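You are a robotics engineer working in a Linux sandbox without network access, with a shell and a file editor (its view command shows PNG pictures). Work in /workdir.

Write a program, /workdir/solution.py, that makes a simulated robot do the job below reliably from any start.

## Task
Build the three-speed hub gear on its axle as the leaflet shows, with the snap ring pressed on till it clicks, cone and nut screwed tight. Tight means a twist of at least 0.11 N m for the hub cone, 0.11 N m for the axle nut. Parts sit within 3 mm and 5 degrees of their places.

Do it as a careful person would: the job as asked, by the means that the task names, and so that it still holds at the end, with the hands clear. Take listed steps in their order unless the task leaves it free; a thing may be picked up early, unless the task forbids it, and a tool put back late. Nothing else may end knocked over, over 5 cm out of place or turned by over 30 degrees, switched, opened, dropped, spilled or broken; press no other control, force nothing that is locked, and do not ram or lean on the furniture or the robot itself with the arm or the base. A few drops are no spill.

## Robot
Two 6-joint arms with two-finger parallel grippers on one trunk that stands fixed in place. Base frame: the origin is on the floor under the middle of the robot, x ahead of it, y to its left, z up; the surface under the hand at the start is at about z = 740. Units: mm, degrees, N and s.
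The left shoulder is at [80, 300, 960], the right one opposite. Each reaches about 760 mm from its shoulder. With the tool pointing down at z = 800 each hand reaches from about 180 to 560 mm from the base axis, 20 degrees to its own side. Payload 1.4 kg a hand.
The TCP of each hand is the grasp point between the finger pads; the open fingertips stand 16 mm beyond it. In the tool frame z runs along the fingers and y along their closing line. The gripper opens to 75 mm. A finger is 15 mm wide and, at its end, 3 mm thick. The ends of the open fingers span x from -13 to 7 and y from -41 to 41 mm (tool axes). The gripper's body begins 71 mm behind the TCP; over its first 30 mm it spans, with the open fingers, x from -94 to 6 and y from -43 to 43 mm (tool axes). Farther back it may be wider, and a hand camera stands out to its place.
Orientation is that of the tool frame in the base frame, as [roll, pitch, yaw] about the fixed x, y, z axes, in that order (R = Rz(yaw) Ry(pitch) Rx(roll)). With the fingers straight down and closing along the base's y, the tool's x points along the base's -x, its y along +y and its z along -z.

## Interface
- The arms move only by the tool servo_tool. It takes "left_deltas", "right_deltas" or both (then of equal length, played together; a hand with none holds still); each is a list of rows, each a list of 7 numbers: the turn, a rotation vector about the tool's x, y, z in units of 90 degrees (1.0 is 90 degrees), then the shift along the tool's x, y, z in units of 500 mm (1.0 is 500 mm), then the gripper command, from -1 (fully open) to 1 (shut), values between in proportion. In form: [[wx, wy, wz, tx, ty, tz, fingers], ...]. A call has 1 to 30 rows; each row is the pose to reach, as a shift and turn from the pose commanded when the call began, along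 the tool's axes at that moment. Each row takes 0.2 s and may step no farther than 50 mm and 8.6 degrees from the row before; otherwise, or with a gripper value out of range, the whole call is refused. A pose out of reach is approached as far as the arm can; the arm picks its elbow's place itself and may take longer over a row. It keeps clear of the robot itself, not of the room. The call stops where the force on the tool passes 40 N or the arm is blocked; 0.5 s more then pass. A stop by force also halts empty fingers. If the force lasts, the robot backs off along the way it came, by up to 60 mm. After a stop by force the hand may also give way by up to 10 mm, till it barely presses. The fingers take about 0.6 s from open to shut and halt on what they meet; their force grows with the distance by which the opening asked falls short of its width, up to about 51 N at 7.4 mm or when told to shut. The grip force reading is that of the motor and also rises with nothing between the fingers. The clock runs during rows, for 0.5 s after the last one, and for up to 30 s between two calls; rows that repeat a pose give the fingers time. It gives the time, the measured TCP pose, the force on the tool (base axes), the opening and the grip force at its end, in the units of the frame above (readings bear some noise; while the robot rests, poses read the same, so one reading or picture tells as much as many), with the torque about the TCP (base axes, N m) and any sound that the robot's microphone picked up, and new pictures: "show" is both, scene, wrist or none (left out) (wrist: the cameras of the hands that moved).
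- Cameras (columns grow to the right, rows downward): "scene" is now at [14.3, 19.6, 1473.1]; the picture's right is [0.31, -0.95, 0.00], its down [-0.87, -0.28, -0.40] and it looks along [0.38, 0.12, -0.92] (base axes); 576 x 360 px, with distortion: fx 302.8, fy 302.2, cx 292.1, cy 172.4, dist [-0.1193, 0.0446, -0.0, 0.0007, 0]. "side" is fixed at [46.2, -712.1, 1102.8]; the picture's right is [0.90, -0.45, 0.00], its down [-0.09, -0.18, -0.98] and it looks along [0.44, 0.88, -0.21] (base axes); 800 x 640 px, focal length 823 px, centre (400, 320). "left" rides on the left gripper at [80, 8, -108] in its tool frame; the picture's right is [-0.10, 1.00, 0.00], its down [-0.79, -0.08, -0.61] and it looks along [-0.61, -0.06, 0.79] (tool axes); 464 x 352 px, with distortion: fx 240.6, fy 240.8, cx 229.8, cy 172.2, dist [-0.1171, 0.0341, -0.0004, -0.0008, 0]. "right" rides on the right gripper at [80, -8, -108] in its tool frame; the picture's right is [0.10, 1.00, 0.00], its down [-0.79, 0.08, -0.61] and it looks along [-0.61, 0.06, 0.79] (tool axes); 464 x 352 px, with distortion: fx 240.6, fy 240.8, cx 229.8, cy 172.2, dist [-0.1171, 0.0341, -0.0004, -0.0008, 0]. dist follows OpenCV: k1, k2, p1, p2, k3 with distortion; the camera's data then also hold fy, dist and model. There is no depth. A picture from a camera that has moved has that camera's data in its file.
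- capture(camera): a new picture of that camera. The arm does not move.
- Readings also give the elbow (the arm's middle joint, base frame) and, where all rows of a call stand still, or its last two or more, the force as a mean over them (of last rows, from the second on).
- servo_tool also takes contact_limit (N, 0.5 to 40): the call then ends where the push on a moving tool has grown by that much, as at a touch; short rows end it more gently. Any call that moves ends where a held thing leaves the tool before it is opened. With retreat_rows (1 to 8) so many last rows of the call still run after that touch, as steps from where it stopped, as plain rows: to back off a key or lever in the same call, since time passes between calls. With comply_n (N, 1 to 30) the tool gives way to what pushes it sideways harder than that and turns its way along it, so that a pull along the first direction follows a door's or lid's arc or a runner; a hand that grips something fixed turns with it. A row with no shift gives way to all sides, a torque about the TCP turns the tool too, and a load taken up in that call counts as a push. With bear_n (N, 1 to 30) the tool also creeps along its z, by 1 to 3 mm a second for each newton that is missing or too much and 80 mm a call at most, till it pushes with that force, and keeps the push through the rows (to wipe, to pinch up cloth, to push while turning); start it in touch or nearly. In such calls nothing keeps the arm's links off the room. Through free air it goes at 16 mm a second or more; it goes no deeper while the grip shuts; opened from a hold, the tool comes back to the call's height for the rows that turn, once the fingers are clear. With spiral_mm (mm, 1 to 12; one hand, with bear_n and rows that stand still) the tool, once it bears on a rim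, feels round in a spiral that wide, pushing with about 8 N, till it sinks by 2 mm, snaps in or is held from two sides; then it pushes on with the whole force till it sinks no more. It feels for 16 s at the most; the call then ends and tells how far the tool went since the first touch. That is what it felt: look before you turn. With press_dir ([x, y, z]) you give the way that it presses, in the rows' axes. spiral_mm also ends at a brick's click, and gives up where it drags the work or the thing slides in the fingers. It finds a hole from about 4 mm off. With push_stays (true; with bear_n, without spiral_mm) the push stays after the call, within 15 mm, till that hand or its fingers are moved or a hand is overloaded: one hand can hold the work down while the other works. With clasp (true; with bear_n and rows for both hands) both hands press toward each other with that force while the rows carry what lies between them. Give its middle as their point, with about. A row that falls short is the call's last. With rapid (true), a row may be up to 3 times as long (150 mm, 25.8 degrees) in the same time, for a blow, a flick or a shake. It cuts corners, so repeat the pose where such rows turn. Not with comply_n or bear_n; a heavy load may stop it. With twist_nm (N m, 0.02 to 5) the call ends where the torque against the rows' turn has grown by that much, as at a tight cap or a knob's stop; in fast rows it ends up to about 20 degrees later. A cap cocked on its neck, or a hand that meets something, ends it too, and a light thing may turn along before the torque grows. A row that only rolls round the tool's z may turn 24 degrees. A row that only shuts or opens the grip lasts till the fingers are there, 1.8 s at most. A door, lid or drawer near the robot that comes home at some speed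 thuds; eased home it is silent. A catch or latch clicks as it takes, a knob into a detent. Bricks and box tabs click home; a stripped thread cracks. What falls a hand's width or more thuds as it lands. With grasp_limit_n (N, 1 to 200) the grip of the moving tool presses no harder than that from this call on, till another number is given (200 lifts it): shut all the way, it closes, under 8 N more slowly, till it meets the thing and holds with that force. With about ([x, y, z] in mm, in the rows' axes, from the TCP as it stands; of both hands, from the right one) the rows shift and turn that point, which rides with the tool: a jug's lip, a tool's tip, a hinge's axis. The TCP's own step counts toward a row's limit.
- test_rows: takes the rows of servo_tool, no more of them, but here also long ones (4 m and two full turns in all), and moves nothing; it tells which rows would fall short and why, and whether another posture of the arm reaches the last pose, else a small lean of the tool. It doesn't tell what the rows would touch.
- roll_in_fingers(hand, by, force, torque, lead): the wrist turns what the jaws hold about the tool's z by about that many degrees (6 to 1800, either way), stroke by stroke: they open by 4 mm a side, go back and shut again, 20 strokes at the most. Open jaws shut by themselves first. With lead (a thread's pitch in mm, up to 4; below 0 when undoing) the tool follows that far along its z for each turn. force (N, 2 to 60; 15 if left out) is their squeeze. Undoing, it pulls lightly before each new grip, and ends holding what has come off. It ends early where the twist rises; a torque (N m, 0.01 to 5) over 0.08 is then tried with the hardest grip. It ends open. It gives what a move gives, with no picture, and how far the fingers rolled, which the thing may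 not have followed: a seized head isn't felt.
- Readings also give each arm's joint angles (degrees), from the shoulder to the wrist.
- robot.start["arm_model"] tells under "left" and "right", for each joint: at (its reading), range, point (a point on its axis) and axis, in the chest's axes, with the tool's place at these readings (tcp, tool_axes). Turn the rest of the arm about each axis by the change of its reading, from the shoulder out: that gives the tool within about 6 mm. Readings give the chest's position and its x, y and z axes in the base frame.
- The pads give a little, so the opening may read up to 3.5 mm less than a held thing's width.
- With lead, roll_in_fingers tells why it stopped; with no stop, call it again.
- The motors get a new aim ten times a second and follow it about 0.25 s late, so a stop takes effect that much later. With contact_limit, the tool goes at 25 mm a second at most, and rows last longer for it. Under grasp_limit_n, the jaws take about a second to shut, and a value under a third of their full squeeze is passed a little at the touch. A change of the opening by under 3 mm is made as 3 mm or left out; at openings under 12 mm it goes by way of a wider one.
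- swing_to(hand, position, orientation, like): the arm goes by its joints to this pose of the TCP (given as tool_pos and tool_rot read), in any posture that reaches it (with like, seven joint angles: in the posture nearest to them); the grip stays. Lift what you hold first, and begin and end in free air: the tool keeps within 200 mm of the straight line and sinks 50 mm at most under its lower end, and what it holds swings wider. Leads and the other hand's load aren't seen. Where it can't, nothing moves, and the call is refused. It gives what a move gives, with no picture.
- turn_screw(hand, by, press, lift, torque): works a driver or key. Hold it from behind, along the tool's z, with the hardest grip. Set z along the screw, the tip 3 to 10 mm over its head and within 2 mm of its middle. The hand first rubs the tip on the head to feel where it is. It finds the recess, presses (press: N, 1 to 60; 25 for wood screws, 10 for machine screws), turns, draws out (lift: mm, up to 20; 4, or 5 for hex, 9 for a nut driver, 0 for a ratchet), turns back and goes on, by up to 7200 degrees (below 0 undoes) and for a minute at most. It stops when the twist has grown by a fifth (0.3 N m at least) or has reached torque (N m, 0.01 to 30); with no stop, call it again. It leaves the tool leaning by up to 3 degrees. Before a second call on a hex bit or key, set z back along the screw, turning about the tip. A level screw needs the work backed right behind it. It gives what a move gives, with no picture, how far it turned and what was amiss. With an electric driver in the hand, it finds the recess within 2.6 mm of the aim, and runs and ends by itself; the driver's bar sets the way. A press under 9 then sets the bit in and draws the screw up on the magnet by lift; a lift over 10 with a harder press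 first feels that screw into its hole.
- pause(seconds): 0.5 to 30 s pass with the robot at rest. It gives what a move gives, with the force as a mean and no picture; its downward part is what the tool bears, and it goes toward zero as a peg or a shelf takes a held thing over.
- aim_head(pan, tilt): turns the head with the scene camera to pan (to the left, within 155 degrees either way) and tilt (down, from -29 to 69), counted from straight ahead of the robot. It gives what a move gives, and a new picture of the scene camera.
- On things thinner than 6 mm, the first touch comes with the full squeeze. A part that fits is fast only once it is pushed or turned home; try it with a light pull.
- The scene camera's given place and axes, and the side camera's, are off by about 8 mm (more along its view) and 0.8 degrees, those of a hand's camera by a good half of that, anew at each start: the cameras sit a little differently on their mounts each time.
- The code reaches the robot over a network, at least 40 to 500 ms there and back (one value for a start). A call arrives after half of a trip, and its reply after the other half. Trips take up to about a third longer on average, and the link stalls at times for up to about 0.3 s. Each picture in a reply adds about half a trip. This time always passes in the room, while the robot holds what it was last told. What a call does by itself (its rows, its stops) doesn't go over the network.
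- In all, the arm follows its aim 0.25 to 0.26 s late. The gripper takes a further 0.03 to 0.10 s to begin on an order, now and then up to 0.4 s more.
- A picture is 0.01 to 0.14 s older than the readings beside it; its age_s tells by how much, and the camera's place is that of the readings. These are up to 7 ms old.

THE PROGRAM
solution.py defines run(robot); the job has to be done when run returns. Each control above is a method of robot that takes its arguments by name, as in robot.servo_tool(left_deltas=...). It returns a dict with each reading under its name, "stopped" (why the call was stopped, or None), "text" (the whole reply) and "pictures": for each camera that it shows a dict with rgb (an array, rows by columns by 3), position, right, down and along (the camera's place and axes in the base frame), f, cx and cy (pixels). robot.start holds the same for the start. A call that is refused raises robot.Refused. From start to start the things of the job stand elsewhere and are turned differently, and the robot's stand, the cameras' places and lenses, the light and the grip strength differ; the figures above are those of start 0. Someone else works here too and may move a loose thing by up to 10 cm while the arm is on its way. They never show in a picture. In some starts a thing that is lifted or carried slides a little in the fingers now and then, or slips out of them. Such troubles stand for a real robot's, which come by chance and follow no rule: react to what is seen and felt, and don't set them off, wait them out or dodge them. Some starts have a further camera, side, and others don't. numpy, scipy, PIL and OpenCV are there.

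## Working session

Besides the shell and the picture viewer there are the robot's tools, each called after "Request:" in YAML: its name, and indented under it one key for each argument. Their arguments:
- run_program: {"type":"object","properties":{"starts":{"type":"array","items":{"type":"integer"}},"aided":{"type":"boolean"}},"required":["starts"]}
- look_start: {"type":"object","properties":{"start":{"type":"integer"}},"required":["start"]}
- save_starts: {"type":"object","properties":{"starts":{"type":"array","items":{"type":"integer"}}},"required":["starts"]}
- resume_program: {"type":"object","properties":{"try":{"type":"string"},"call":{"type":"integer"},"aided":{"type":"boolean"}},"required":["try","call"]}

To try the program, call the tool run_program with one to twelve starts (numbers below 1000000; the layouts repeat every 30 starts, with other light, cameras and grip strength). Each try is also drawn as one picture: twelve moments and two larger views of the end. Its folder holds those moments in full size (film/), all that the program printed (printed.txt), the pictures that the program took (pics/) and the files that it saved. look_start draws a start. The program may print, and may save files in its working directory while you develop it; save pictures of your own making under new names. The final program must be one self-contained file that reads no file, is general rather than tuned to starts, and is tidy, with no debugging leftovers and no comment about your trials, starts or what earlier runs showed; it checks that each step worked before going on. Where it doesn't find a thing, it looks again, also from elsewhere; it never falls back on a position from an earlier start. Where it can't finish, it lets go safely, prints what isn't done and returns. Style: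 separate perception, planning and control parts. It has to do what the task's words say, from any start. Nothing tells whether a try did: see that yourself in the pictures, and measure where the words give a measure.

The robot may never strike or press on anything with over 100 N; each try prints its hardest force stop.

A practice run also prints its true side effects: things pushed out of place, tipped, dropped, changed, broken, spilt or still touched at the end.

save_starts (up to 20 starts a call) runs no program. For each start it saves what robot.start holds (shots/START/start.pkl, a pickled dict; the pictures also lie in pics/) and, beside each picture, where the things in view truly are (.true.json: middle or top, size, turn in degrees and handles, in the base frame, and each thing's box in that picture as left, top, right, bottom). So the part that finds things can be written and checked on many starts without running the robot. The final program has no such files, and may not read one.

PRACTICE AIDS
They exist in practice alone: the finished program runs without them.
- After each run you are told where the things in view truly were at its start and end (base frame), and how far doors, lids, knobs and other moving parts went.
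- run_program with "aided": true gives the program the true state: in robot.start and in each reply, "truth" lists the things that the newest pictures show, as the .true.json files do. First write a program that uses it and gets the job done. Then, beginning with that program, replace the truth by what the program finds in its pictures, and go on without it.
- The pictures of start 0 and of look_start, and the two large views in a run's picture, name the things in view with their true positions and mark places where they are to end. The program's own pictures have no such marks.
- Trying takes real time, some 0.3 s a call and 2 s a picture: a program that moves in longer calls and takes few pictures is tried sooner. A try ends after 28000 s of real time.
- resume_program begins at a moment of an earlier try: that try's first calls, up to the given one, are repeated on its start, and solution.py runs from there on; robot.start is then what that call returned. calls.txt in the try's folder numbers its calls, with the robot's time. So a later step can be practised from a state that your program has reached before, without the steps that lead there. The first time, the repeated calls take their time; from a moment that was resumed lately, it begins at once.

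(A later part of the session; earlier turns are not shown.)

```bash
cd /workdir; sed -n 1,270p src/70_handling.py
```

```text
# ---------------------------------------------------------------------------
# Control: taking parts and setting them down
# ---------------------------------------------------------------------------

SWEEP = [(240, 945, -10, [(-45, 0), (-10, 0), (25, -10), (60, -25)]),
         (370, 940, -3, [(68, -25), (42, -10), (15, 25), (-12, 0), (-40, 0)]),
         (470, 930, 15, [(-25, 0), (0, -10), (20, 25), (44, -10)])]


SEARCH = [(-0.7, 0, 0), (-0.7, 0, 0), (-1, 0.5, 0), (-0.2, -0.5, 0), (-0.7, 0, 3), (-0.7, 0, -3), (0.3, 0.3, 0), (-1.7, -0.3, 0),
          (-0.7, 0, 6), (-0.7, 0, -6), (-0.7, 1, 0), (-0.7, -1, 0), (0.3, 0, 2), (-1.5, 0, -2), (-0.7, 0, 9), (-0.7, 0, -9)]
WIGGLE = (2, 4, 6, 8, 8, 6, 4, 2, 0, -2, -4, -6, -8, -8, -6, -4, -2, 0, 2, 3, 1, 0, 0)
TWIST = 0.25


def arc(start, end, step=7):
    """Bearings from one to another, easing in and out."""
    return start + wrap(end - start) * eased(math.ceil(abs(wrap(end - start)) / step) + 2)


class Hands:
    """Both arms, with what they know of the bench."""

    def __init__(self, robot):
        self.arms = [Arm(robot, "left"), Arm(robot, "right")]
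        self.arms[0].other, self.arms[1].other = self.arms[::-1]
        self.bench = self.planner = self.background = None
        self.sweeps = 0

    def sweep(self):
        """Views of the whole bench; each sweep looks from other places than the one before."""
        views, (aside, out) = [], ((0, 0), (-11, 25), (7, -25))[self.sweeps % 3]
        self.sweeps += 1
        for arm in self.arms:
            for reach, height, pitch, bearings in SWEEP:
                for inward, twisted in bearings:
                    arm.swing(arm.outlook(inward + aside, reach + out, height, pitch + out / 5, twisted))
                    views.append(arm.look())
            arm.swing(arm.rest)
        return views

    def close_ups(self):
        views = []
        for arm in self.arms:
            for tool in self.planner.close_ups(arm):
                with contextlib.suppress(Setback):
                    self.travel(arm, arm.body.joints(tool))
                    views.append(arm.look())
            self.retire(arm)
        return views

    def get_acquainted(self):
        """Finds the fixture, the tray and the parts, and learns the arms' errors on the way."""
        for arm in self.arms:
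            arm.reset(arm.rest)
        views = self.sweep()
        for arm in self.arms:
            arm.body.find_mount([view.picture for view in views if view.own.body is arm.body][::2], Arm.WIDE)
        calibration = calibrate([arm.body for arm in self.arms], [view.update() for view in views])
        self.planner = Planner(Bench(calibration), self.arms)
        self.planner.bench.find_clutter(views)
        close = self.close_ups()
        dump((views, close, calibration), "survey.pkl")
        refine(calibration, close)
        self.planner.bench = self.bench = Bench(calibration)
        self.bench.take_stock([view.update() for view in views + close])
        checkpoint("survey")

    def travel(self, arm, joints):
        if any(one.load is not None and not one.gripping for one in self.arms):
            raise Setback("the part has slipped out")
        load = None if arm.load is None else apply(arm.hold, np.concatenate(arm.load.kind.shape.hulls))
        route = self.planner.route(arm, joints, load)
        arm.reset(arm.aim)
        arm.swing(*route)

    def rise(self, arm, height, speed=40):
        arm.glide(self.planner.highest(arm, arm.goal, height), speed)

    def retire(self, arm):
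        if np.abs(arm.aim - arm.rest).max() > 3:
            self.travel(arm, arm.rest)

    def close_in(self, part, way):
        """Brings the open fingers down round a part by sight, unless it proves to be turned otherwise than thought."""
        arm, planned, pitch, yaw = way.arm, azimuth_of(way.pick), round(pitch_of(way.pick)), yaw_of(part.pose)
        self.retire(arm.other)
        hover = arm.body.joints(raised(way.pick, HOVER))
        aside = self.planner.vantage(arm, hover)
        self.travel(arm, hover + aside)
        arm.grip(way.opening)
        arm.swing(hover + 0.85 * aside)
        approach = Approach(self.bench, part, arm.look())
        arm.swing(hover)
        for attempt in range(6):
            if approach.locate(arm.look()) < 0.4:
                part.doubted = True
                raise Setback(f"the {part.kind.name} is not where it was")
            azimuth = min(grasp_azimuths(part, pitch, way.anyhow), key=lambda azimuth: abs(wrap(azimuth - planned)))
            tool = shifted(grasp(part, azimuth, pitch), direction(azimuth) * way.beyond)
            keyed_otherwise = part.kind in (PLATE, SPROCKET) and not way.anyhow and abs(wrap(yaw_of(part.pose) - yaw, 120)) > 12
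            if not attempt and (keyed_otherwise or abs(wrap(azimuth - planned)) > 20 or not self.planner.reaches(arm, tool, 1)):
                return False
            miss = rot(-UP * azimuth) @ (apply(arm.tool, FINGERTIP[0]) - apply(tool, FINGERTIP[0]))
            note("closing in", miss)
            if (np.abs(miss) < np.array([2.2, 1.8, 5 if part.lying else 1.1]) + 0.4 * max(0, attempt - 2)).all():
                return True
            if not attempt:
                arm.glide(raised(tool, HOVER))
                arm.settle(raised(tool, 16), 1.5)
                continue
            if attempt > 1 and miss[2] < 2.5 and not part.lying:
                arm.learn(0.3)
            arm.trace([raised(tool, height) for height in (10, 10, 7, 4, 2, 0.7, 0)])
        raise Setback(f"the fingers do not get round the {part.kind.name}")

    def take(self, part, way):
        """Grips a part and lifts it, unless the way has to be planned anew."""
        arm = way.arm
        try:
            if not self.close_in(part, way):
                return False
            self.grip(arm, part, arm.tool)
        except Setback:
            self.planner.tried.append(way.pick)
            raise
        (self.bench.loose if part.home is None else self.bench.on_tray).remove(part)
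        part.home = part.site = None
        self.rise(arm, HOVER, 60)
        if part.lying and part.kind is PIN:
            arm.grip(0, grasp_limit_n=GRIPS[PIN].force)
        arm.learn(0.5)
        return True

    @staticmethod
    def grip(arm, part, tool):
        """Shuts the fingers, which are at the tool pose, on a part."""
        arm.hold = hold_of(part, tool)
        arm.grip(0, grasp_limit_n=14 if part.lying else GRIPS[part.kind].force)
        note("gripped", arm.opening, width_in(part.kind, arm.hold))
        if not -3.6 < arm.opening - width_in(part.kind, arm.hold) < 2.5:
            raise Setback(f"the fingers missed the {part.kind.name}")
        arm.load = part

    def set_down(self, arm, tool):
        """Lowers the held part, at a tool pose, till it rests on the bench."""
        part = arm.load
        tool = raised(tool, TABLE - apply(tool @ arm.hold, np.concatenate(part.kind.shape.hulls))[:, 2].min())
        self.retire(arm.other)
        self.travel(arm, arm.body.joints(raised(tool, HOVER)))
        arm.settle(raised(tool, 10), 1.5)
        yielding = UP + 0.7 * math.sin(math.radians(2 * pitch_of(tool))) * direction(azimuth_of(tool))
        for height in np.arange(3, -10, -1.0):
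            arm.glide(raised(tool, height), 15)
            note("down", height, (arm.tool @ arm.hold - tool @ arm.hold)[:3, 3])
            if (arm.tool @ arm.hold - raised(tool, height) @ arm.hold)[:3, 3] @ yielding > 1.8:
                break
        part.pose = settled(part.kind, arm.tool @ arm.hold)
        self.let_go(arm)
        self.bench.loose.append(part)
        self.rise(arm, HOVER)

    def views(self, arm):
        """A view by the working hand and one by the watching hand."""
        views = [arm.look(), arm.other.look(still=True)]
        views[1].attend(self.background, [one.body for one in self.bench.built])
        return views

    def gauge(self, arm, free=(), known=True):
        """Measures the held part and the free parts of the stack; gives the hold with the hand's own error in it."""
        part, views = arm.load, self.views(arm)
        gauge = Gauge(self.bench, views, apply(arm.tool, FINGERTIP[0]), free)
        good = gauge.measure(part, arm.hold, known)
        note("gauge", part or free[-1], views, gauge.riders[part or free[-1]].score, None if good else gauge.riders[part or free[-1]].pose, "|", np.array([rider.score for rider in gauge.riders.values()]), round(gauge.fingers.score, 2), "" if part is None else (inv(gauge.tool) @ gauge.riders[part].pose)[:3, 3].round(1), *[(untwist(one.pose)[[0, 1, 2, 5]] - np.r_[self.bench.axle, 0]).round(1) for one in free if one is not free[-1] or part])
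        if not good:
            raise Setback("the parts at the axle do not look as they should")
        if part is None:
            return inv(arm.tool) @ gauge.tool
        arm.hold = inv(gauge.tool) @ part.pose
        return inv(arm.tool) @ part.pose

    def watch(self, arm, tools, heights):
        """Brings the idle arm to where it sees the axle while this one works at the tool poses."""
        points = self.bench.axle + np.outer(heights, UP)
        joints = self.planner.lookout(arm.other, tools, points)
        if arm.other.opening > 20:
            arm.other.grip(0)
        self.travel(arm.other, joints)
        self.background = arm.other.look()
        if arm.load is not None:
            self.background.blockers.append((arm.load.kind.shape, arm.tool @ arm.hold))

    def hover_over(self, arm, tool, rise, opening):
        """Brings a hand so far over a pose at the axle, or as far as it reaches; it opens before the axle comes between its fingers."""
        above = self.planner.highest(arm, tool, rise)
        self.retire(arm.other)
        self.travel(arm, arm.body.joints(shifted(raised(above, 10), direction(azimuth_of(above)) * -50)))
        arm.grip(opening)
        arm.glide(above)
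        return above

    def turn(self, arm, part, angle):
        """Turns a part on the axle, stroke by stroke."""
        grip = GRIPS[part.kind]
        arm, pitch, low, high = self.planner.stroke((arm, arm.other), part, 45, [30])
        tool = functools.partial(self.planner.on_axle, part, pitch=pitch)
        count = math.ceil(abs(angle) / (high - low))
        swept = (low + high) / 2 + angle / count * (eased(math.ceil(abs(angle) / count / 3) + 2) - 0.5)
        start = (low + high - angle / count) / 2
        note("turn", arm.side, angle, low, high, count)
        self.hover_over(arm, tool(start), AXLE_TOP + TABLE - part.pose[2, 3], wide_for(part.kind))
        for stroke in range(count):
            if stroke:
                arm.trace([tool(azimuth) for azimuth in swept[::-2]])
            arm.settle(tool(start), 1.5)
            arm.grip(0, grasp_limit_n=15)
            before = azimuth_of(arm.tool)
            note("gripped", arm.opening, grip.width)
            arm.trace([tool(azimuth) for azimuth in swept])
            self.bench.move(part, turned(part.pose, UP * wrap(azimuth_of(arm.tool) - before), part.pose[:3, 3]))
            note("turned", untwist(inv(arm.goal) @ arm.tool), yaw_of(part.pose))
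            arm.grip(wide_for(part.kind))
        self.rise(arm, AXLE_TOP + TABLE - part.pose[2, 3], 100)

    def present(self, arm, step, hold):
        """An empty site of the step that the arm can reach with this hold, turned toward it if need be."""
        for _ in range(3):
            sites, room = self.bench.sites(step), self.planner.room()
            for site in sites:
                if self.planner.placing(arm, room, site, hold, [GAP_AT_AXLE]) is not None:
                    return site
            if not sites[0].step.eccentric:
                break
            facing = heading(arm.chain.base - self.bench.axle)
            angle = min((wrap(facing - heading(site.seat()[:3, 3] - self.bench.axle)) for site in sites), key=abs)
            self.turn(arm, sites[0].movable[0], angle - np.clip(angle, -15, 15))
        raise Setback(f"the {step.kind.name} cannot be brought to its place")

    def bring(self, arm, site):
        """Carries the held part over the axle and gauges it there, under the other hand's eye; gives the hold."""
        step, place = site.step, self.planner.placing(arm, self.planner.room([arm.load]), site, arm.hold)
        if place is None:
            raise Setback(f"the {step.kind.name} is held so that it cannot be seated")
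        above = self.planner.highest(arm, place, AXLE_TOP + 12 - step.height)
        waiting = shifted(raised(above, 14), direction(azimuth_of(place)) * -35)
        self.travel(arm, arm.body.joints(waiting))
        self.watch(arm, [waiting, above, between(above, place, 0.5), place], (30, step.height, AXLE_TOP + 20))
        arm.glide(above)
        hold = self.gauge(arm, site.movable, known=False)
        note("hold", untwist(arm.hold)[:3], untwist(inv(grasp(Part(step.kind, upright(UP * 900)), 0, pitch_of(arm.tool))) @ upright(UP * 900))[:3])
        if not self.planner.seats(arm, self.planner.room(), step, site.seat(yaw_of(arm.load.pose)) @ inv(arm.hold), GRAZING):
            raise Setback(f"the {step.kind.name} has shifted in the fingers")
        return hold

    def line_up(self, arm, tool, within):
        """Comes down to just above a tool pose, again and again till the readings put the hand within so much of it."""
        point = FINGERTIP[0] if arm.load is None else arm.hold[:3, 3]
        for _ in range(6):
            arm.trace([raised(tool, 7)] * 2 + [raised(tool, height) for height in (5, 3.5, 2.5)])
            miss = rot(-UP * azimuth_of(tool)) @ (apply(arm.tool, point) - apply(raised(tool, 2.5), point))
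            note("lined", miss)
            if (np.abs(miss) < (1.3 * within, within, 1.5)).all():
                return
            if norm(miss) > 8:
                raise Setback(f"the {arm.side} hand is held up")
            arm.learn(0.2 if norm(miss) < 2 else 0.4)

    def enter(self, arm, site, entry, hold):
        """Gets the held part's foot past a height at which the fit becomes tight; gives the hold."""
        part = arm.load
```

```bash
cd /workdir; sed -n 271,520p src/70_handling.py
```

```text
        def tool(height, offset=(0, 0, 0)):
            outward, across, turn = offset
            seat = site.seat(yaw_of(part.pose), entry + height) @ upright((0, 0, 0), turn * (site.step.period == 120))
            return shifted(seat, rot(UP * azimuth_of(arm.goal)) @ (outward, across, 0)) @ inv(hold)

        if site.step.eccentric and part.pose[2, 3] - TABLE > entry + 20:
            arm.glide(tool(part.pose[2, 3] - TABLE - entry - 3, (-5, 0, 0)))
            arm.glide(tool(9, (-5, 0, 0)))
        for attempt, offset in enumerate(SEARCH):
            if attempt or part.pose[2, 3] - TABLE > entry + 20:
                arm.glide(tool(5, offset), 30)
                hold = self.gauge(arm, site.movable)
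            self.line_up(arm, tool(0, offset), 0.7)
            arm.trace([tool(height, offset) for height in (1.5, 0.5, -0.5, -1.5, -2.5, -3.5)])
            if site.step.period == 120 and entry < AXLE_TOP and (arm.tool @ hold - tool(0) @ hold)[2, 3] > -2.7:
                arm.trace([tool(-3.5, np.add(offset, (0, 0, turn))) for turn in WIGGLE])
            reached = rot(-UP * azimuth_of(arm.goal)) @ (arm.tool @ hold - tool(0) @ hold)[:3, 3]
            note("ENTER", part.kind.name, entry, reached, arm.reply[arm.side + "_wrist_force"])
            if reached[2] < -1.2:
                try:
                    found = self.gauge(arm, site.movable)
                except Setback:
                    if reached[2] < -3:
                        return hold
                    raise
                miss = (part.pose - tool(0) @ hold)[:3, 3]
                if miss[2] < -1.5 and norm(miss[:2]) < 3:
                    return found
        raise Setback(f"the {part.kind.name} does not go in")

    def sink(self, arm, site, height, hold):
        """Lowers the held part bit by bit to a height; gives the height at which it rests."""
        start = (arm.goal @ hold)[2, 3] - TABLE
        for goal in np.linspace(start, height, math.ceil(abs(start - height) / 8) + 1)[1:]:
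            arm.glide(site.seat(yaw_of(arm.load.pose), goal) @ inv(hold), 20)
            if (arm.tool @ hold)[2, 3] - TABLE > goal + 3.5:
                break
        return (arm.tool @ hold)[2, 3] - TABLE

    def lower(self, arm, site, hold):
        """Lowers the held part through its fits on to its seat."""
        part, step = arm.load, site.step
        for entry in step.entries:
            hold = self.enter(arm, site, entry, hold)
        for _ in range(3):
            height = self.sink(arm, site, step.height - 1 - step.drop / 2, hold)
            seat = site.seat(yaw_of(part.pose))
            note("SEAT", part.kind.name, (arm.tool @ hold - seat)[:3, 3], arm.reply[arm.side + "_wrist_force"])
            if height < step.height + 2:
                part.pose = seat
                return
            hold = self.enter(arm, site, max(height, step.height + 3.5), hold)
        raise Setback(f"the {part.kind.name} does not go home")

    @staticmethod
    def let_go(arm):
        arm.trim = np.zeros(6)
        arm.trace([arm.tool] * 2)
        arm.grip(loose_for(arm.load.kind))
        arm.load = None

    def shift(self, part, site=None):
        """Moves a part to a bare spot from which it is easier to take."""
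        way = self.planner.detour(part, site)
        note("detour", part.kind.name, way.arm.side, pitch_of(way.pick), self.planner.askew(way.arm, way.pick), way.place[:3, 3], self.planner.askew(way.arm, way.place), way.opening)
        if self.take(part, way):
            self.set_down(way.arm, way.place)

    def fetch(self, step):
        """Takes a part of the step, or else moves it to where it can be taken."""
        site = self.bench.sites(step)[0]
        parts = sorted((part for part in self.bench.on_tray + self.bench.loose if part.kind is step.kind), key=lambda part: part.lying)
        if not parts:
            raise Setback(f"the {step.kind.name} was not found")
        part, way = next(((part, way) for part in parts for way in [self.planner.way(part, site)] if way), (parts[0], None))
        if way is None:
            return self.shift(part, site)
        note("way", step.kind.name, way.arm.side, pitch_of(way.pick), self.planner.askew(way.arm, way.pick), self.planner.askew(way.arm, way.place))
        self.present(way.arm, step, hold_of(part, way.pick))
        self.take(part, way)

    def seat(self, arm, step):
        """Brings the held part to a site of the step and lets it go there."""
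        part, room = arm.load, self.planner.room([arm.load])
        site = next((site for site in self.bench.sites(step) if self.planner.placing(arm, room, site, arm.hold) is not None), None)
        if site is None:
            raise Setback(f"the {step.kind.name} is held so that it cannot be seated")
        part.site = site
        hold = self.bring(arm, site)
        checkpoint(f"over{len(self.bench.built)}_{Dev.calls}", (arm, site, hold))
        arm.heard = arm.other.heard = ""
        self.lower(arm, site, hold)
        self.let_go(arm)
        self.bench.build_in(part)
        self.rise(arm, 25)
        self.secure(arm, part)

    def put_aside(self, arm):
        """Sets the held part down on a bare spot, as nearly upright as its hold allows."""
        axis = arm.hold[:3, 2]
        pitch = np.clip(math.degrees(math.atan2(-axis[0], -axis[2])), TIPPING, TIPPED)
        note("aside", pitch, axis)
        place = next(self.planner.set_downs(arm, arm.load, arm.hold, pitch), None)
        if place is None:
            raise Setback(f"there is no room to set the {arm.load.kind.name} down")
        self.set_down(arm, place[0])

    def back_out(self, arm):
        """Lifts a hand straight out of whatever it was at, with its part if it still has that."""
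        if arm.load is not None:
            arm.grip(0)
            if not arm.gripping:
                self.bench.lose(arm.load, arm.tool @ arm.hold)
                arm.load = None
        elif arm.gripping:
            arm.grip(arm.opening + 10)
        tool, arm.trim = arm.goal, np.zeros(6)
        points = apply(tool, FINGERTIP if arm.load is None else np.r_[FINGERTIP, apply(arm.hold, np.concatenate(arm.load.kind.shape.hulls))])
        clear = TABLE + (AXLE_TOP + 12 if norm((points[0] - self.bench.axle)[:2]) < 70 else 70)
        if clear > points[:, 2].min():
            self.rise(arm, clear - points[:, 2].min())

    def look_round(self):
        """Looks at the whole bench anew."""
        for arm in self.arms:
            self.retire(arm)
        views = self.sweep()
        dump(views, f"sweep{Dev.calls}.pkl")
        with contextlib.suppress(Setback):
            self.bench.follow_tray(views)
        self.bench.take_stock(views)

    def come_to(self, part):
        """Brings an open hand to just above a part on the axle, under the other hand's eye; gives that hand's arm."""
        way = next(self.planner.safe_picks(part, pitches_for(part.kind), self.planner.room([part])), None)
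        if way is None:
            raise Setback(f"no hand reaches the {part.kind.name}")
        arm, tool = way.arm, raised(way.pick, 25)
        above = self.hover_over(arm, tool, TABLE + AXLE_TOP - 5 - part.pose[2, 3], way.opening)
        self.watch(arm, [above, tool], (30, part.pose[2, 3] - TABLE, AXLE_TOP + 20))
        self.background.blockers.append(part.body)
        arm.glide(tool)
        return arm

    def revisit(self, part):
        """Looks again for a part that was left on the stack, and takes hold of it if it sticks above its seat."""
        site, step, seen = part.site, part.site.step, []
        heights = [*np.arange(step.height - step.drop, step.height + 0.1, 2), *(one for one in step.entries if one < AXLE_TOP)]
        part.pose = site.seat(yaw_of(part.pose), max(heights))
        arm = self.come_to(part)
        views = self.views(arm)
        for height in heights:
            part.pose = site.seat(yaw_of(part.pose), height)
            gauge = Gauge(self.bench, views, apply(arm.tool, FINGERTIP[0]), [part])
            gauge.measure(None, None, False)
            seen.append((gauge.riders[part].score, part.pose, inv(arm.tool) @ gauge.tool))
        score, part.pose, error = max(seen, key=lambda one: one[0])
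        note("revisit", part, views, score, None, np.array([one[0] for one in seen]))
        if score < 0.4:
            self.bench.built.remove(part)
            raise Setback(f"the {part.kind.name} is not on the axle")
        if part.kind in (CONE, NUT, SNAP_RING) and part.pose[2, 3] - TABLE < step.height + 3 or part.seated:
            return self.secure(arm, part)
        tool = grasp(part, azimuth_of(arm.goal), pitch_of(arm.goal)) @ inv(error)
        self.line_up(arm, tool, 1)
        arm.trace([raised(tool, 1), tool])
        self.grip(arm, part, arm.tool @ error)
        self.bench.built.remove(part)
        self.back_out(arm)

    def press(self, arm, part):
        """Presses on the snap ring's top with both fingertips, ever harder, till it clicks."""
        for _ in range(4):
            error = self.gauge(arm, [part])
            tool = raised(grasp(part, azimuth_of(arm.goal), pitch_of(arm.goal)), part.kind.height - GRIPS[part.kind].tip) @ inv(error)
            arm.grip(2 * SNAP_BORE + 2)
            arm.glide(raised(tool, 7))
            self.line_up(arm, tool, 1)
            for push in range(3, 31, 3):
                arm.trace([raised(tool, -1)] * 3, push)
                note("push", push, (arm.tool - tool)[:3, 3], arm.reply[arm.side + "_wrist_force"])
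                if arm.clicked:
                    break
            arm.trace([raised(tool, height) for height in (0, 2, 8, 15)], (push / 2, 0, 0, 0))
            if arm.clicked:
                return
        raise Setback("the snap ring does not click")

    def wring(self, arm, part, tools):
        """Shuts the fingers on a threaded part, turns it through the tool poses and lets go; tells whether it resisted."""
        arm.grip(0, grasp_limit_n=60)
        if not -3.6 < arm.opening - GRIPS[part.kind].width < 3.2:
            raise Setback(f"the fingers missed the {part.kind.name}")
        try:
            arm.trace(tools, 3, twist_nm=TWIST)
            resisted = False
        except Setback:
            resisted = True
        note("wrung", resisted, wrap(azimuth_of(arm.tool) - azimuth_of(tools[0])), arm.opening)
        part.pose = upright(part.pose[:3, 3], azimuth_of(arm.tool))
        arm.trace([arm.tool] * 2)
        arm.grip(wide_for(part.kind))
        return resisted

    def screw(self, part, seat):
        """Turns a part down its thread, stroke by stroke, till it is tight at the height of its seat."""
        arm, pitch, low, high = self.planner.stroke(self.planner.by_nearness(), part, 65, [120, 90, 60])
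        tool = functools.partial(self.planner.on_axle, part, pitch=pitch)
        note("screw", arm.side, pitch, low, high)
        self.hover_over(arm, tool(high), 30, wide_for(part.kind))
        self.watch(arm, [tool(azimuth) for azimuth in np.linspace(low, high, 5)] + [tool((low + high) / 2)], (30, seat, AXLE_TOP + 10))
        self.background.blockers.append(part.body)
        arm.glide(tool(high), 30)
        resisted = 0
        for stroke in range(round(4500 / (high - low))):
            start = high - (high + 3 - yaw_of(part.pose)) % 60 + 3 if part.kind is NUT else high
            arm.trace([raised(tool(azimuth), 1) for azimuth in arc(azimuth_of(arm.goal), start)] + [tool(start)] * 2)
            if stroke % 4 == 0 or resisted == 2:
                self.gauge(arm, [part])
            if resisted == 2 and part.pose[2, 3] - TABLE < seat + 1.5:
                return arm
            resisted = min(2, resisted + 1) * self.wring(arm, part, [tool(azimuth) for azimuth in arc(start, low, 3 if resisted else 7)])
        raise Setback(f"the {part.kind.name} does not screw down")

    def secure(self, arm, part):
        """Presses or screws home the part that was just let go, if it needs that, and makes sure that it sits right."""
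        step = part.site.step
        if part.kind in (CONE, NUT):
            arm = self.screw(part, step.height - step.drop)
        else:
            if part.kind is SNAP_RING and not any(one.clicked for one in self.arms):
                self.press(arm, part)
            part.pose = part.site.seat(yaw_of(part.pose), step.height - step.drop)
            self.gauge(arm, [*part.carriers[::-1], part])
            if not part.seated:
                raise Setback(f"the {part.kind.name} does not sit right")
        part.secured = True
        self.bench.true_up()
        self.rise(arm, max(0, AXLE_TOP - 5 - step.height) + 25 * (part.kind in (CONE, NUT)), 100)
        checkpoint(f"built{len(self.bench.built) - 1}")
```

```bash
cd /workdir; cat src/49_gauging.py src/47_finding.py
```

```text
# ---------------------------------------------------------------------------
# Perception: gauging parts at the axle with both hands' cameras
# ---------------------------------------------------------------------------

def in_fingers(hold, kind):
    """Covariance of a held part's pose: it may slide and swing between the pads, but hardly across them."""
    narrow = kind.radius < 8
    return spread((0.7, 0.2 if narrow else 0.6, 0.7), (0.5, 2, 0.5) if narrow else 2, hold, apply(inv(hold), FINGERTIP[0]))


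def joined(bodies, origin, spacing=1.5):
    """One shape, in the frame origin, of upright bodies."""
    return functools.reduce(lambda shape, body: shape.join(body[0], inv(origin) @ body[1]), bodies, Shape(spacing))


def likeliest(shape, poses, views, others, penalties=0.0):
    """The one of the poses at which the shape's edges best suit the views."""
    full = 0.4 * len(shape.edges(np.array([200, 0, 0]))[0])
    merit = [sum(merits(view, shape, pose, np.zeros((1, 2)), others, full)[0] for view in views) for pose in poses]
    return poses[np.argmax(np.subtract(merit, penalties))]


class Gauge:
    """What a view by the working hand and one by the watching hand show of the stack on the axle."""

    def __init__(self, bench, views, focus, free=()):
        """The free parts of the stack are measured anew; the hands' errors are taken about the focus."""
        self.bench, self.views, self.hand, self.free, self.load = bench, views, views[0].own, free, None
        self.errors = {hand.body: Freedom(frame(focus), spread(2, 0.35)) for hand in (views[0].own, views[0].other)}
        self.fingers = Rider(*views[1].blockers[1], self.errors[self.hand.body], screens=False)
        axle, *stack = bench.built
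        self.groups = collections.defaultdict(list)
        for part in stack:
            rest = next((one for one in stack if not {one, *one.carriers} & set(free)), None)
            self.groups[next((one for one in (part, *part.carriers) if one in free), rest)].append(part)
        play = Freedom(axle.pose, spread((0.4, 0.4, 0.01), 0.01))
        self.riders = {axle: Rider(joined([axle.body], axle.pose), axle.pose)}
        for part, members in self.groups.items():
            freedoms = self.riders[part.carrier].freedoms if part.carrier in free else (play,)
            if part in free:
                freedoms += (Freedom(part.pose, spread(0.25, (1.2, 1.2, 1)) if part.carrier in free else spread(0.5, (0.7, 0.7, 4))),)
            self.riders[part] = Rider(joined([one.body for one in members], part.pose, 1.0 if part in free else 1.5), part.pose, *freedoms)

    @property
    def tool(self):
        return self.errors[self.hand.body].motion @ self.hand.body.tool(self.hand.posture)

    def others(self, *parts):
        return [(rider.shape, rider.pose) for part, rider in self.riders.items() if part not in parts]

    def register(self, load=None, hold=None):
        """Finds the hands' errors from the stack and the working fingers alone."""
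        cover = [] if load is None else [Rider(Shape().solid(np.concatenate(load.kind.shape.hulls)), self.tool @ hold)]
        stack = joined([part.body for part in self.bench.built], self.bench.fixture, 2)
        for view in self.views:
            shift = match(view.update(), stack, self.bench.fixture, 7, [(one.shape, one.pose) for one in cover], 1, 0.001)[0]
            error = self.errors[view.own.body]
            error.x[:3] = -view.pose[:3, :2] @ shift * norm(self.bench.axle + 80 * UP - view.pose[:3, 3]) / view.focal[0]
        cover = [Rider(one.shape, self.tool @ hold) for one in cover]
        adjust(self.views, self.errors, [*self.riders.values(), self.fingers, *cover], (3, 3, 2, 2))

    def find_held(self, kind, hold, known):
        """Seeks a part that may have slid or swung between the pads, which is less likely once its hold is known."""
        (own, watcher), at, others = self.views, self.tool @ hold, self.others()
        pinch, closing = apply(self.tool, FINGERTIP.mean(0)), self.tool[:3, 1]
        sight_line = unit(apply(at, UP * kind.height / 2) - own.pose[:3, 3])
        across, slides = np.cross(sight_line, closing), np.arange(-10, 11) * 0.6
        poses, penalties = [], []
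        wide = kind.radius > 20
        for swing in np.outer((-1, 1), (3, 6, 10, 14, 18, 23, 28, 34, 41, 50) if wide else (7, 15, 25, 38, 55, 75)).ravel().tolist() + [0]:
            pose = turned(at, closing * swing, pinch)
            shifts = own.project(pinch + np.outer(slides, across)) - own.project(pinch)
            slide = slides[np.argmax(merits(own, kind.shape, pose, shifts, others) - (slides / 16) ** 2)]
            for depth in slides[::1 if abs(swing) < 8 else 2 if abs(swing) < 20 else 3]:
                poses.append(shifted(pose, slide * across + depth * sight_line))
                moved = slide ** 2 + depth ** 2
                penalties.append(moved / 16 ** 2 + known * min(0.15, moved / 30) + (0.04 if wide else 0.11) * min(30, abs(swing)) ** 0.3)
        gains = (watcher.novelty - 0.5) * ~silhouette(watcher, watcher.blockers[1:])
        gains *= (norm(pinch - watcher.pose[:3, 3]) / watcher.focal[0]) ** 2 / (kind.radius * kind.height + 30)
        covers = [gains[silhouette(watcher, [(kind.shape, pose)])].sum() for pose in poses]
        finalists = [likeliest(kind.shape, poses[first:], self.views, others, np.subtract(penalties, covers)[first:]) for first in (-len(slides), 0)]
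        if finalists[0] is not finalists[1]:
            scores = [fit(kind.shape, pose, spread(0.7, 2), self.views, others, (2, 2)).score for pose in finalists]
            return inv(self.tool) @ finalists[int(scores[1] > scores[0] - 0.1)]
        return inv(self.tool) @ finalists[0]

    def add_held(self, part, hold):
        error = self.errors[self.hand.body]
        start = inv(error.motion) @ self.tool @ hold
        self.groups[part] = [part]
        self.riders[part] = Rider(part.kind.shape, start, error, Freedom(start, in_fingers(hold, part.kind)))

    def find_turn(self, carrier, span):
        """Finds how far a free part has spun on the axle, by what it carries or else by its marks."""
        pose, riders = self.riders[carrier].pose, self.bench.riders(carrier)
        others = self.others(carrier, *riders)
        if len(riders) * carrier.kind.period >= 180:
            turns = np.arange(-span, span + 1, 2.5)
            found = likeliest(joined([part.body for part in riders], carrier.pose, 1.0), [pose @ upright((0, 0, 0), turn) for turn in turns],
                              self.views, [*others, (carrier.kind.shape, pose)], 0.001 * np.abs(turns))
        else:
            found = by_marks(carrier.kind, pose, self.views, others, span)
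        freedom = self.riders[carrier].freedoms[-1]
        for rider in self.riders.values():
            if freedom in rider.freedoms:
                rider.start = turned(rider.start, UP * wrap(yaw_of(found) - yaw_of(pose)), freedom.pose[:3, 3])

    def measure(self, load, hold, known):
        """Fits everything to the views; where they agree, the parts take their measured poses."""
        self.load = load
        self.register(load, hold)
        if load is not None:
            self.add_held(load, self.find_held(load.kind, hold, known))
        if self.free and self.free[0].kind.marks:
            self.find_turn(self.free[0], 10 if known else 50)
        adjust(self.views, self.errors, [*self.riders.values(), self.fingers], (3, 2, 2))
        newest = load or self.free[-1]
        good = all(rider.score > (0.35 if part is newest else 0.22) or rider.samples < 15 for part, rider in self.riders.items())
        if good:
            self.accept()
        return good

    def accept(self):
        for part, members in self.groups.items():
            pose = self.riders[part].pose
            if part.kind.marks and part in (*self.free, self.load) and not self.bench.riders(part):
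                pose = by_marks(part.kind, pose, self.views, self.others(part), 8)
            motion = pose @ inv(part.pose)
            for one in members:
                one.pose = motion @ one.pose


class Approach:
    """Follows a part at rest through the views of a hand that closes in on it; the hand may be off by some millimetres."""

    def __init__(self, bench, part, view):
        self.bench, self.part, self.level = bench, part, part.pose[2, 3]
        self.views, self.trays, self.may_lean = [], [], bench.may_lean(part)
        self.add(view)

    def add(self, view):
        """Takes in a view. Over the tray, the earlier views are moved so that they see the tray where this one does."""
        for earlier in self.views:
            earlier.slack = 0.8
        view.attention = np.float32(view.clear)
        if self.part.home is not None:
            shape, guess = self.bench.tray_shape(1.5), (self.trays or [self.bench.tray])[-1]
            tray = max((sight(view, shape, guess, doubt) for doubt in (3, 8)[:1 if self.trays else 2]), key=lambda found: found.score).pose
            for earlier in self.views:
                earlier.pose, earlier.slack = tray @ inv(guess) @ earlier.pose, 0.8
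            self.trays.append(tray)
        view.slack = 0.05
        self.views.append(view)

    def guesses(self):
        """Poses to start from, how far off they may be, and the bodies that may hide the part."""
        part, kind, others = self.part, self.part.kind, self.bench.bodies([self.part])[self.may_lean:]
        if self.trays:
            rest = [(one.kind.shape, self.trays[-1] @ one.home) for one in self.bench.on_tray if one is not part]
            return [self.trays[-1] @ part.home], (1, 1, 0.7), [(TRAY, self.trays[-1]), *rest]
        if len(self.views) > 2:
            return [part.pose], (2, 2, 1.5), others
        turns = np.arange(0, 180, 12) if part.lying else np.arange(0, kind.period if kind.period and not kind.marks else 1, 7 if kind.flat else 12)
        if self.may_lean:
            tilts, levels = [0 * UP] + [14 * direction(azimuth) for azimuth in range(0, 360, 45)], self.bench.levels_under(part)
            poses = [frame(part.pose[:3, 3], rot(tilt) @ rot(UP * (yaw_of(part.pose) + turn))) for turn in turns for tilt in tilts]
            return [seek_resting(kind.shape, [raised(pose, level - pose[2, 3]) for pose in poses], self.views, 12, others)
                    for level in np.arange(min(levels), max(levels) + 4, 4)], (10, 10, 5), others
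        pose = seek_resting(kind.shape, [turned(part.pose, UP * turn, part.middle) for turn in turns], self.views, 10, others)
        return [pose] + [turned(pose, UP * 180, apply(pose, UP * kind.height / 2))] * (part.lying and kind is PAWL), (10, 10, 1.5), others

    def keyed(self, pose, others):
        """The pose turned as the part's marks or lugs show."""
        kind = self.part.kind
        if kind is SPROCKET and not self.trays:
            lugs = yaw_of(by_marks(kind, pose, self.views[:2], others, marks=LUGS))
            return min((pose @ upright((0, 0, 0), teeth * kind.period) for teeth in range(13)), key=lambda one: abs(wrap(yaw_of(one) - lugs, 120)))
        return by_marks(kind, pose, self.views[:2], others) if kind.marks else pose

    def locate(self, view):
        """Fits the part to the views so far; gives the score."""
        self.add(view)
        part, (starts, doubt, others), tilt, fits = self.part, self.guesses(), 8 if self.may_lean else 0.4, []
        for start in starts:
            expected = start if self.trays or self.may_lean else raised(start, self.level - start[2, 3])
            fits.append(fit(part.kind.shape, expected, spread(doubt, (tilt, tilt, 8), start), self.views, others, start=start))
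        found = max(fits, key=lambda found: found.score)
        if found.score > 0.4:
            part.pose = self.keyed(found.pose, others)
        note("locate", part, self.views, found.score, found.pose, np.array([one.score for one in fits]))
        return found.score


# ---------------------------------------------------------------------------
# Perception: finding things on the bench
# ---------------------------------------------------------------------------

def enclosing(points):
    """Middle, length, width and heading of the least rectangle round points on the bench."""
    middle, (length, width), yaw = cv2.minAreaRect(points[:, :2].astype(np.float32))
    return (np.r_[middle, TABLE], length, width, yaw) if length > width else (np.r_[middle, TABLE], width, length, yaw + 90)


def sight(view, shape, pose, doubt, others=()):
    """Fits a large shape to one view whose camera may be off by doubt millimetres at the shape."""
    points = view.edges(shape, pose, others)[0]
    if doubt > 2 and len(points):
        middle = points.mean(0)
        distance = norm(apply(pose, middle) - view.pose[:3, 3])
        pose = slid(view, pose, match(view, shape, pose, doubt * view.focal[0] / distance, others)[0], middle)
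    view.slack = 0.01
    reaches = (6, 5, 4, 3, 2, 2) if doubt > 2 else (3, 2, 2)
    return fit(shape, pose, spread(doubt, doubt / 4), [view], others, reaches)


def is_steel_blue(contrast):
    return (contrast[..., 1] > 0.13) & (contrast[..., 1] > contrast[..., 0] + 0.03) & (contrast[..., 2] < -0.15)


def is_wood(contrast):
    return (contrast[..., 0] > 0.25) & (contrast[..., 1] < 0.05)


def find_fixture(views):
    """The view and the fit that show best the fixture on which most views agree."""
    found = []
    for view in views:
        for pixels in blobs(is_steel_blue(view.contrast) & view.clear, 300):
            middle, length, width, yaw = enclosing(view.on_level(pixels[::5], TABLE + 7))
            if 70 < length < 145 and 45 < width < 115:
                guesses = [upright(middle, yaw + turn) for turn in range(0, 180, 10)]
                guess = max(guesses, key=lambda pose: match(view, FIXTURE, pose, 12, step=3)[1])
                found.append((view, sight(view, FIXTURE, guess, 12)))
    merits = np.array([max(0, one.score - 0.6) * one.samples for _, one in found])
    if not merits.any():
        raise Setback("the axle was not found")
    places = np.array([one.pose[:2, 3] for _, one in found])
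    agreed = (np.linalg.norm(places[:, None] - places, axis=2) < 60) @ merits
    return found[np.argmax(merits * (agreed > 0.6 * agreed.max()))]


class Grid:
    """Cells that cover the bench within the arms' reach."""

    STEP = 4.0
    CELLS = np.stack(np.meshgrid(np.arange(60, 860, STEP), np.arange(-760, 760, STEP), indexing="ij"), -1)

    @classmethod
    def votes(cls, views, masks, z):
        """For each cell at the level z, how many views have it in their mask, and how many see it at all."""
        coarse = cv2.resize(cls.CELLS, None, fx=0.2, fy=0.2, interpolation=cv2.INTER_AREA)
        points = np.c_[coarse.reshape(-1, 2), np.full(coarse.size // 2, z)]
        counts = np.zeros((*cls.CELLS.shape[:2], 2))
        for view, mask in zip(views, masks):
            seen = apply(inv(view.pose), points)
            pixels = np.where(seen[:, 2:] > 0.45 * np.linalg.norm(seen, axis=1)[:, None], view.pixels(seen), -1e4)
            pixels = cv2.resize(pixels.reshape(coarse.shape), cls.CELLS.shape[1::-1])
            both = np.dstack([mask & view.clear, view.clear]).astype(np.float32)
            counts += sample(both, pixels) * view.inside(pixels)[..., None]
        return counts[..., 0], counts[..., 1]

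    @classmethod
    def points(cls, pixels):
        return cls.CELLS[pixels[:, 1], pixels[:, 0]]


def find_tray(views, shape):
    """The pose of the wooden tray that holds this job's flat parts."""
    wood, seen = Grid.votes(views, [is_wood(view.contrast) for view in views], TABLE + 10)
    best, pose = 0.0, None
    for cells in blobs(cv2.morphologyEx(np.uint8(wood > 0.5 * seen + 0.3), cv2.MORPH_OPEN, np.ones((5, 5))), 1200):
        middle, length, width, yaw = enclosing(Grid.points(cells))
        if length < 330 and width < 260:
            near = sorted(views, key=lambda view: -len(view.edges(TRAY, upright(middle, yaw + 90))[0]))[:4]
            for guess in upright(middle, yaw + 90), upright(middle, yaw - 90):
                for one in (sight(view, shape, guess, 15) for view in near):
                    if one.score * one.samples > best and one.score > 0.3:
                        best, pose = one.score * one.samples, upright((*one.pose[:2, 3], TABLE), yaw_of(one.pose))
    if pose is None:
        raise Setback("the tray was not found")
    return pose


def calibrate_on(calibration, views, landmark, shape, doubts, least):
    """Adds the sightings of a landmark to the calibration, view by view."""
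    left = list(views)
    for doubt in doubts:
        for view in list(left):
            place = calibration.places[landmark]
            if len(view.update().edges(shape, place)[0]) > 120:
                found = sight(view, shape, place, doubt)
                if found.score > least and found.samples > 100:
                    calibration.add(view, landmark, found)
                    calibration.solve(2, settled=doubt < 10)
                    left.remove(view)
    for view in views:
        view.update()


def calibrate(bodies, views):
    """Finds the fixture and the tray, and with them the arms' errors."""
    calibration, tray = Calibration(bodies), loaded_tray()
    first, found = find_fixture(views)
    calibration.add(first, FIXTURE, found)
    calibration.solve(settled=False)
    calibrate_on(calibration, [view for view in views if view is not first], FIXTURE, FIXTURE, (40, 25), 0.62)
    calibration.places[TRAY] = find_tray([view.update() for view in views], tray)
    calibrate_on(calibration, views, TRAY, tray, (12,), 0.45)
    for landmark, shape, least in (FIXTURE, FIXTURE, 0.6), (TRAY, tray, 0.45):
        calibration.sightings = [one for one in calibration.sightings if one.landmark is not landmark]
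        calibrate_on(calibration, views, landmark, shape, (5,), least)
    return calibration


def refine(calibration, views):
    """Adds views from close by to the calibration."""
    for view in views:
        view.attention = np.float32(view.clear)
    for landmark, shape, least in (FIXTURE, FIXTURE, 0.55), (TRAY, loaded_tray(), 0.5):
        before = list(calibration.sightings)
        for doubts in (10, 5), (3,):
            calibration.sightings = list(before)
            calibrate_on(calibration, views, landmark, shape, doubts, least)
```

```bash
cd /workdir; cat dev/x2.py | head -60; cat dev/x1.py; cat /tmp/t21b.py | head -40; ls runs | tail -5; head -c 1500 runs/063*/log.txt
```

```text
def run(robot):
    h=begin(robot);rng=np.random.default_rng(0);out=[]
    for arm in h.arms:arm.reset(arm.rest)
    arm=h.arms[1];room=Room([(PEDESTAL,np.eye(4))])
    while len(out)<260:
        p=(rng.uniform(110,290),rng.uniform(-540,160),TABLE+rng.uniform(15,90))
        t=leaning(p,heading(p-arm.chain.base)+rng.uniform(-105,105),rng.uniform(-35,48));q=arm.chain.joints(t)
        if arm.chain.margin(q)<4 or q[2]<15 or not -3<room.clearance(t,30)<29:continue
        qs=[np.r_[q[0],arm.rest[1:]]]
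        far=shifted(t,direction(heading(p-arm.chain.base))*0+np.array([110,-60*(p[1]<-400),0]))
        poses=[arm.chain.tool(qs[0]),raised(far,60),far,t]
        if any(arm.chain.margin(arm.chain.joints(x))<2 or arm.chain.joints(x)[2]<8 for x in poses):continue
        rows=[]
        for x in poses:s=untwist(inv(arm.commanded)@x);rows.append([*(s[3:]/90).tolist(),*(s[:3]/500).tolist(),0.2])
        try:r=robot.test_rows(right_deltas=rows)
        except robot.Refused as e:r={'text':'REF '+str(e)}
        out.append((poses,r['text']))
        if len(out)<4:print(r.keys(),r['text'],file=LOGF)
    pickle.dump(out,open('probe.pkl','wb'))
import resource
_run=run
def _init(s,r,_f=Hands.__init__):
    _f(s,r);Dev.hands=s
Hands.__init__=_init
def run(robot):
    global LOGF
    LOGF=open('log.txt','w');Dev.robot=Counted(robot)
    try:_run(Dev.robot)
    except Exception:traceback.print_exc(file=LOGF,limit=-4)
    note('DONE' if all(Job(Dev.hands).done(s) for s in LEAFLET) else 'FAILED')
    note('rss',resource.getrusage(0).ru_maxrss//1024,'cpu',time.process_time())
from sim import *
def move(b,part,w):
    part.pose=settled(part.kind,w.place@hold_of(part,w.pick))
    if part in b.on_tray:b.on_tray.remove(part);b.loose.append(part)
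for n in map(int,sys.argv[1:]):
    h=world(n);b=h.bench;pl=h.planner;o=[];t=time.time();nm=lambda p:p.kind.name.split()[-1]
    near=[f'{nm(p)}:{norm((p.middle-b.axle)[:2]):.0f}' for p in b.loose if norm((p.middle-b.axle)[:2])<70]
    for k in range(4):
        part=pl.endangered()
        if not part:break
        o.append("e:"+nm(part));move(b,part,pl.detour(part))
    for step in LEAFLET[:11]:
        tries=0
        while b.sites(step):
            site=b.sites(step)[0];parts=[p for p in b.on_tray+b.loose if p.kind is step.kind]
            if not parts:parts=[Part(step.kind,np.eye(4))];b.loose+=parts;put(b,parts[0],site);continue
            part,way=next(((p,w) for p in parts if not p.lying for w in[pl.way(p,site)] if w),(parts[0],None))
            if way is None:
                try:
                    tries+=1
                    if tries>4:raise Setback()
                    w=pl.detour(part,site);o.append(f"d:{nm(part)}");print(nm(part),part.lying,part.middle.round(),round(heading(part.pose[:3,2])),round(yaw_of(part.pose)),w.arm.side,round(pitch_of(w.pick)),round(azimuth_of(w.pick)),"->",round(pitch_of(w.place)),round(azimuth_of(w.place)));move(b,part,w);continue
                except Setback:o.append(f'FAIL:{nm(part)}{(part.middle)[:2].round()}')
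            put(b,part,site)
    print(n,b.axle[:2].round(),near,o,round(time.time()-t),flush=True)
061_start90
061_start97
061_start98
062_start116
063_start0
dict_keys(['stopped', 'text', 'every row is in reach', 'pictures']) every row is in reach
dict_keys(['stopped', 'text', 'every row is in reach', 'pictures']) every row is in reach
dict_keys(['stopped', 'text', 'right hand would fall short', 'pictures']) right hand would fall short: row 4 (row 4: the arm would meet the robot's body; short by 18.0 mm and 0.0 degrees; no clear posture reaches the last pose from here)
```

```bash
cd /workdir; cat dev/devkit.py; cat dev/t21.py; cat dev/sim.py | head -70
```

```text
import pickle,sys,os,time,copyreg,traceback
np.set_printoptions(precision=2,suppress=True,linewidth=200)
NAMED={k:v for k,v in globals().items() if isinstance(v,(Kind,Shape))}
NAMED.update({k+'.shape':v.shape for k,v in list(NAMED.items()) if isinstance(v,Kind)})
NAME_OF={id(v):k for k,v in NAMED.items()}
class Dev: calls=0;robot=None;hands=None;shots=[];n=0;t0=time.time()
class Counted:
    def __init__(s,r):s.r=r;s.start=r.start;s.Refused=r.Refused
    def __getattr__(s,k):
        def f(**kw):
            try:o=getattr(s.r,k)(**kw)
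            except s.Refused as e:print('  REFUSED',k,e,file=LOGF);raise
            Dev.calls+=1
            for key in o:
                if key.startswith(('left hand','right hand')) or key=='stopped' and o[key]:print('  SHORT',Dev.calls,key,o[key],file=LOGF)
            for line in o.get('text','').splitlines():
                if line.strip() and not line.startswith(('left_','right_','clock','chest','head pan','left joints','right joints','stops so far','stopped in')) and k!='capture':print('  TEXT',Dev.calls,line[:200],file=LOGF)
            return o
        return f
class P(pickle.Pickler):
    def persistent_id(s,o):
        if isinstance(o,Counted):return 'robot'
        if isinstance(o,type) and globals().get(o.__name__) is o:return 'class '+o.__name__
        return NAME_OF.get(id(o))
    def reducer_override(s,o):
        if isinstance(o,View):return(object.__new__,(type(o),),{k:v for k,v in o.__dict__.items() if k not in('image','slopes','contrast','clear')})
        if isinstance(o,Shape):return(object.__new__,(type(o),),{k:v for k,v in o.__dict__.items() if k not in('cloud','hulls')})
        return NotImplemented
class U(pickle.Unpickler):
    def persistent_load(s,k):return Dev.robot if k=='robot' else globals()[k[6:]] if k.startswith('class ') else NAMED[k]
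def dump(o,f):
    with open(f,'wb') as h:P(h,4).dump(o)
def undump(f):return U(open(f,'rb')).load()
def checkpoint(name,extra=None):
    Dev.hands.extra=extra;Dev.hands.n=Dev.n
    dump((Dev.calls,Dev.hands),f'cp_{name}.pkl');print('checkpoint',name,'call',Dev.calls,'t',round(time.time()-Dev.t0),file=LOGF,flush=True)
LOGF=sys.stdout
def note(tag,*a):
    if a and isinstance(a[0],Part):
        part,views,score=a[:3];pose=a[3] if len(a)>3 and a[3] is not None else part.pose;b=Dev.hands.bench;Dev.n+=1
        dump((tag,part.kind,pose,views,[x for x in b.bodies([part])]),f'n{Dev.n:03d}.pkl')
        rel=untwist(pose)-np.r_[b.axle,0,0,0]
        print(f'[{Dev.n} c{Dev.calls}]',tag,part.kind.name,round(score,2),rel[:3].round(1),'tilt',(pose[:2,2]*57.3).round(1),'yaw',round(yaw_of(pose),1),*a[4:],file=LOGF,flush=True)
    else:print(f'   c{Dev.calls}',tag,*[round(x,1) if isinstance(x,float) else x.round(1) if isinstance(x,np.ndarray) else x for x in a],file=LOGF,flush=True)
def _follow(s,path,*a,_f=Arm.follow,**k):
    _f(s,path,*a,**k)
    with open('moves.txt','a') as f:print(Dev.calls,s.sign,int(s.load is not None),len(path),*np.r_[s.aim,s.trim,s.lead,s.posture.joints,s.play].round(3),file=f)
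Arm.follow=_follow
def _measure(s,*a,_f=Gauge.measure):
    if Dev.robot:dump((s,a),f'g{Dev.n+1:03d}.pkl')
    return _f(s,*a)
Gauge.measure=_measure
Arm.heard=""
def begin(robot,resume=None):
    global LOGF
    LOGF=open('log.txt','w');Dev.robot=Counted(robot)
    if resume:
        Dev.calls,Dev.hands=undump(resume);Dev.n=getattr(Dev.hands,'n',0)
    else:Dev.hands=Hands(Dev.robot)
    return Dev.hands
def _old(s,d):
    s.__dict__.update(d)
    if len(s.errors)==24:s.errors=np.r_[s.errors,np.zeros(6)]
Body.__setstate__=_old
Arm.barred=[];Planner.tried=[]
from sim import *
def move(b,part,w):
    part.pose=settled(part.kind,w.place@hold_of(part,w.pick))
    if part in b.on_tray:b.on_tray.remove(part);b.loose.append(part)
for n in map(int,sys.argv[1:]):
    h=world(n);b=h.bench;pl=h.planner;o=[];t=time.time();nm=lambda p:p.kind.name.split()[-1]
    near=[f'{nm(p)}:{norm((p.middle-b.axle)[:2]):.0f}' for p in b.loose if norm((p.middle-b.axle)[:2])<70]
    for k in range(4):
        part=pl.endangered()
        if not part:break
        o.append("e:"+nm(part));move(b,part,pl.detour(part))
    for step in LEAFLET[:11]:
        tries=0
        while b.sites(step):
            site=b.sites(step)[0];parts=[p for p in b.on_tray+b.loose if p.kind is step.kind]
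            if not parts:parts=[Part(step.kind,np.eye(4))];b.loose+=parts;put(b,parts[0],site);continue
            part,way=next(((p,w) for p in parts if not p.lying for w in[pl.way(p,site)] if w),(parts[0],None))
            if way is None:
                try:
                    tries+=1
                    if tries>4:raise Setback()
                    w=pl.detour(part,site);o.append(f'd:{nm(part)}');move(b,part,w);continue
                except Setback:o.append(f'FAIL:{nm(part)}{(part.middle)[:2].round()}')
            put(b,part,site)
    print(n,b.axle[:2].round(),near,o,round(time.time()-t),flush=True)
from dv import *
FX=pickle.load(open('fixtures.pkl','rb'));KIND={k.name:k for k in PARTS_LIST}
def world(n):
    st=pickle.load(open(f'../shots/{n}/start.pkl','rb'));rob=type('R',(),dict(start=st))
    h=Hands(rob);Dev.hands=h;T=truth(n);x,y,yaw=FX[n]
    pins=sorted([np.array(t['centre']) for t in T if t['name']=='pinion pin'],key=lambda p:norm(p-[t['centre'] for t in T if t['name']=='cage plate'][0]))
    pl=[t for t in T if t['name']=='cage plate'][0];tr=upright((*pl['centre'][:2],TABLE),pl['yaw']+50)@frame((5,-80.2,0))
    cal=type('C',(),dict(places={FIXTURE:upright((x-1.5,y-1.5,TABLE),yaw),TRAY:tr}));b=h.bench=Bench(cal);h.planner=Planner(b,h.arms)
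    for t in T:
        k=KIND.get(t['name'])
        if k and k not in(PIN,PLATE,SPROCKET):
            c=t['centre'];b.loose.append(Part(k,laid(k,(*c[:2],TABLE),t['yaw']) if t['tilt']>45 else upright((*c[:2],t['foot_top_z'][0]),t['yaw'])))
    G=Grid.CELLS[::7,::7].reshape(-1,2);b.bare=G[(G[:,0]>270)&(G[:,0]<690)&(G[:,1]>-280)&(G[:,1]<340)]
    return h
def put(b,part,site):
    (b.on_tray if part in b.on_tray else b.loose).remove(part);part.pose=site.seat();part.site=site;part.carrier=site.carrier if site.step.eccentric or site.step.period else None;b.built.append(part)
```

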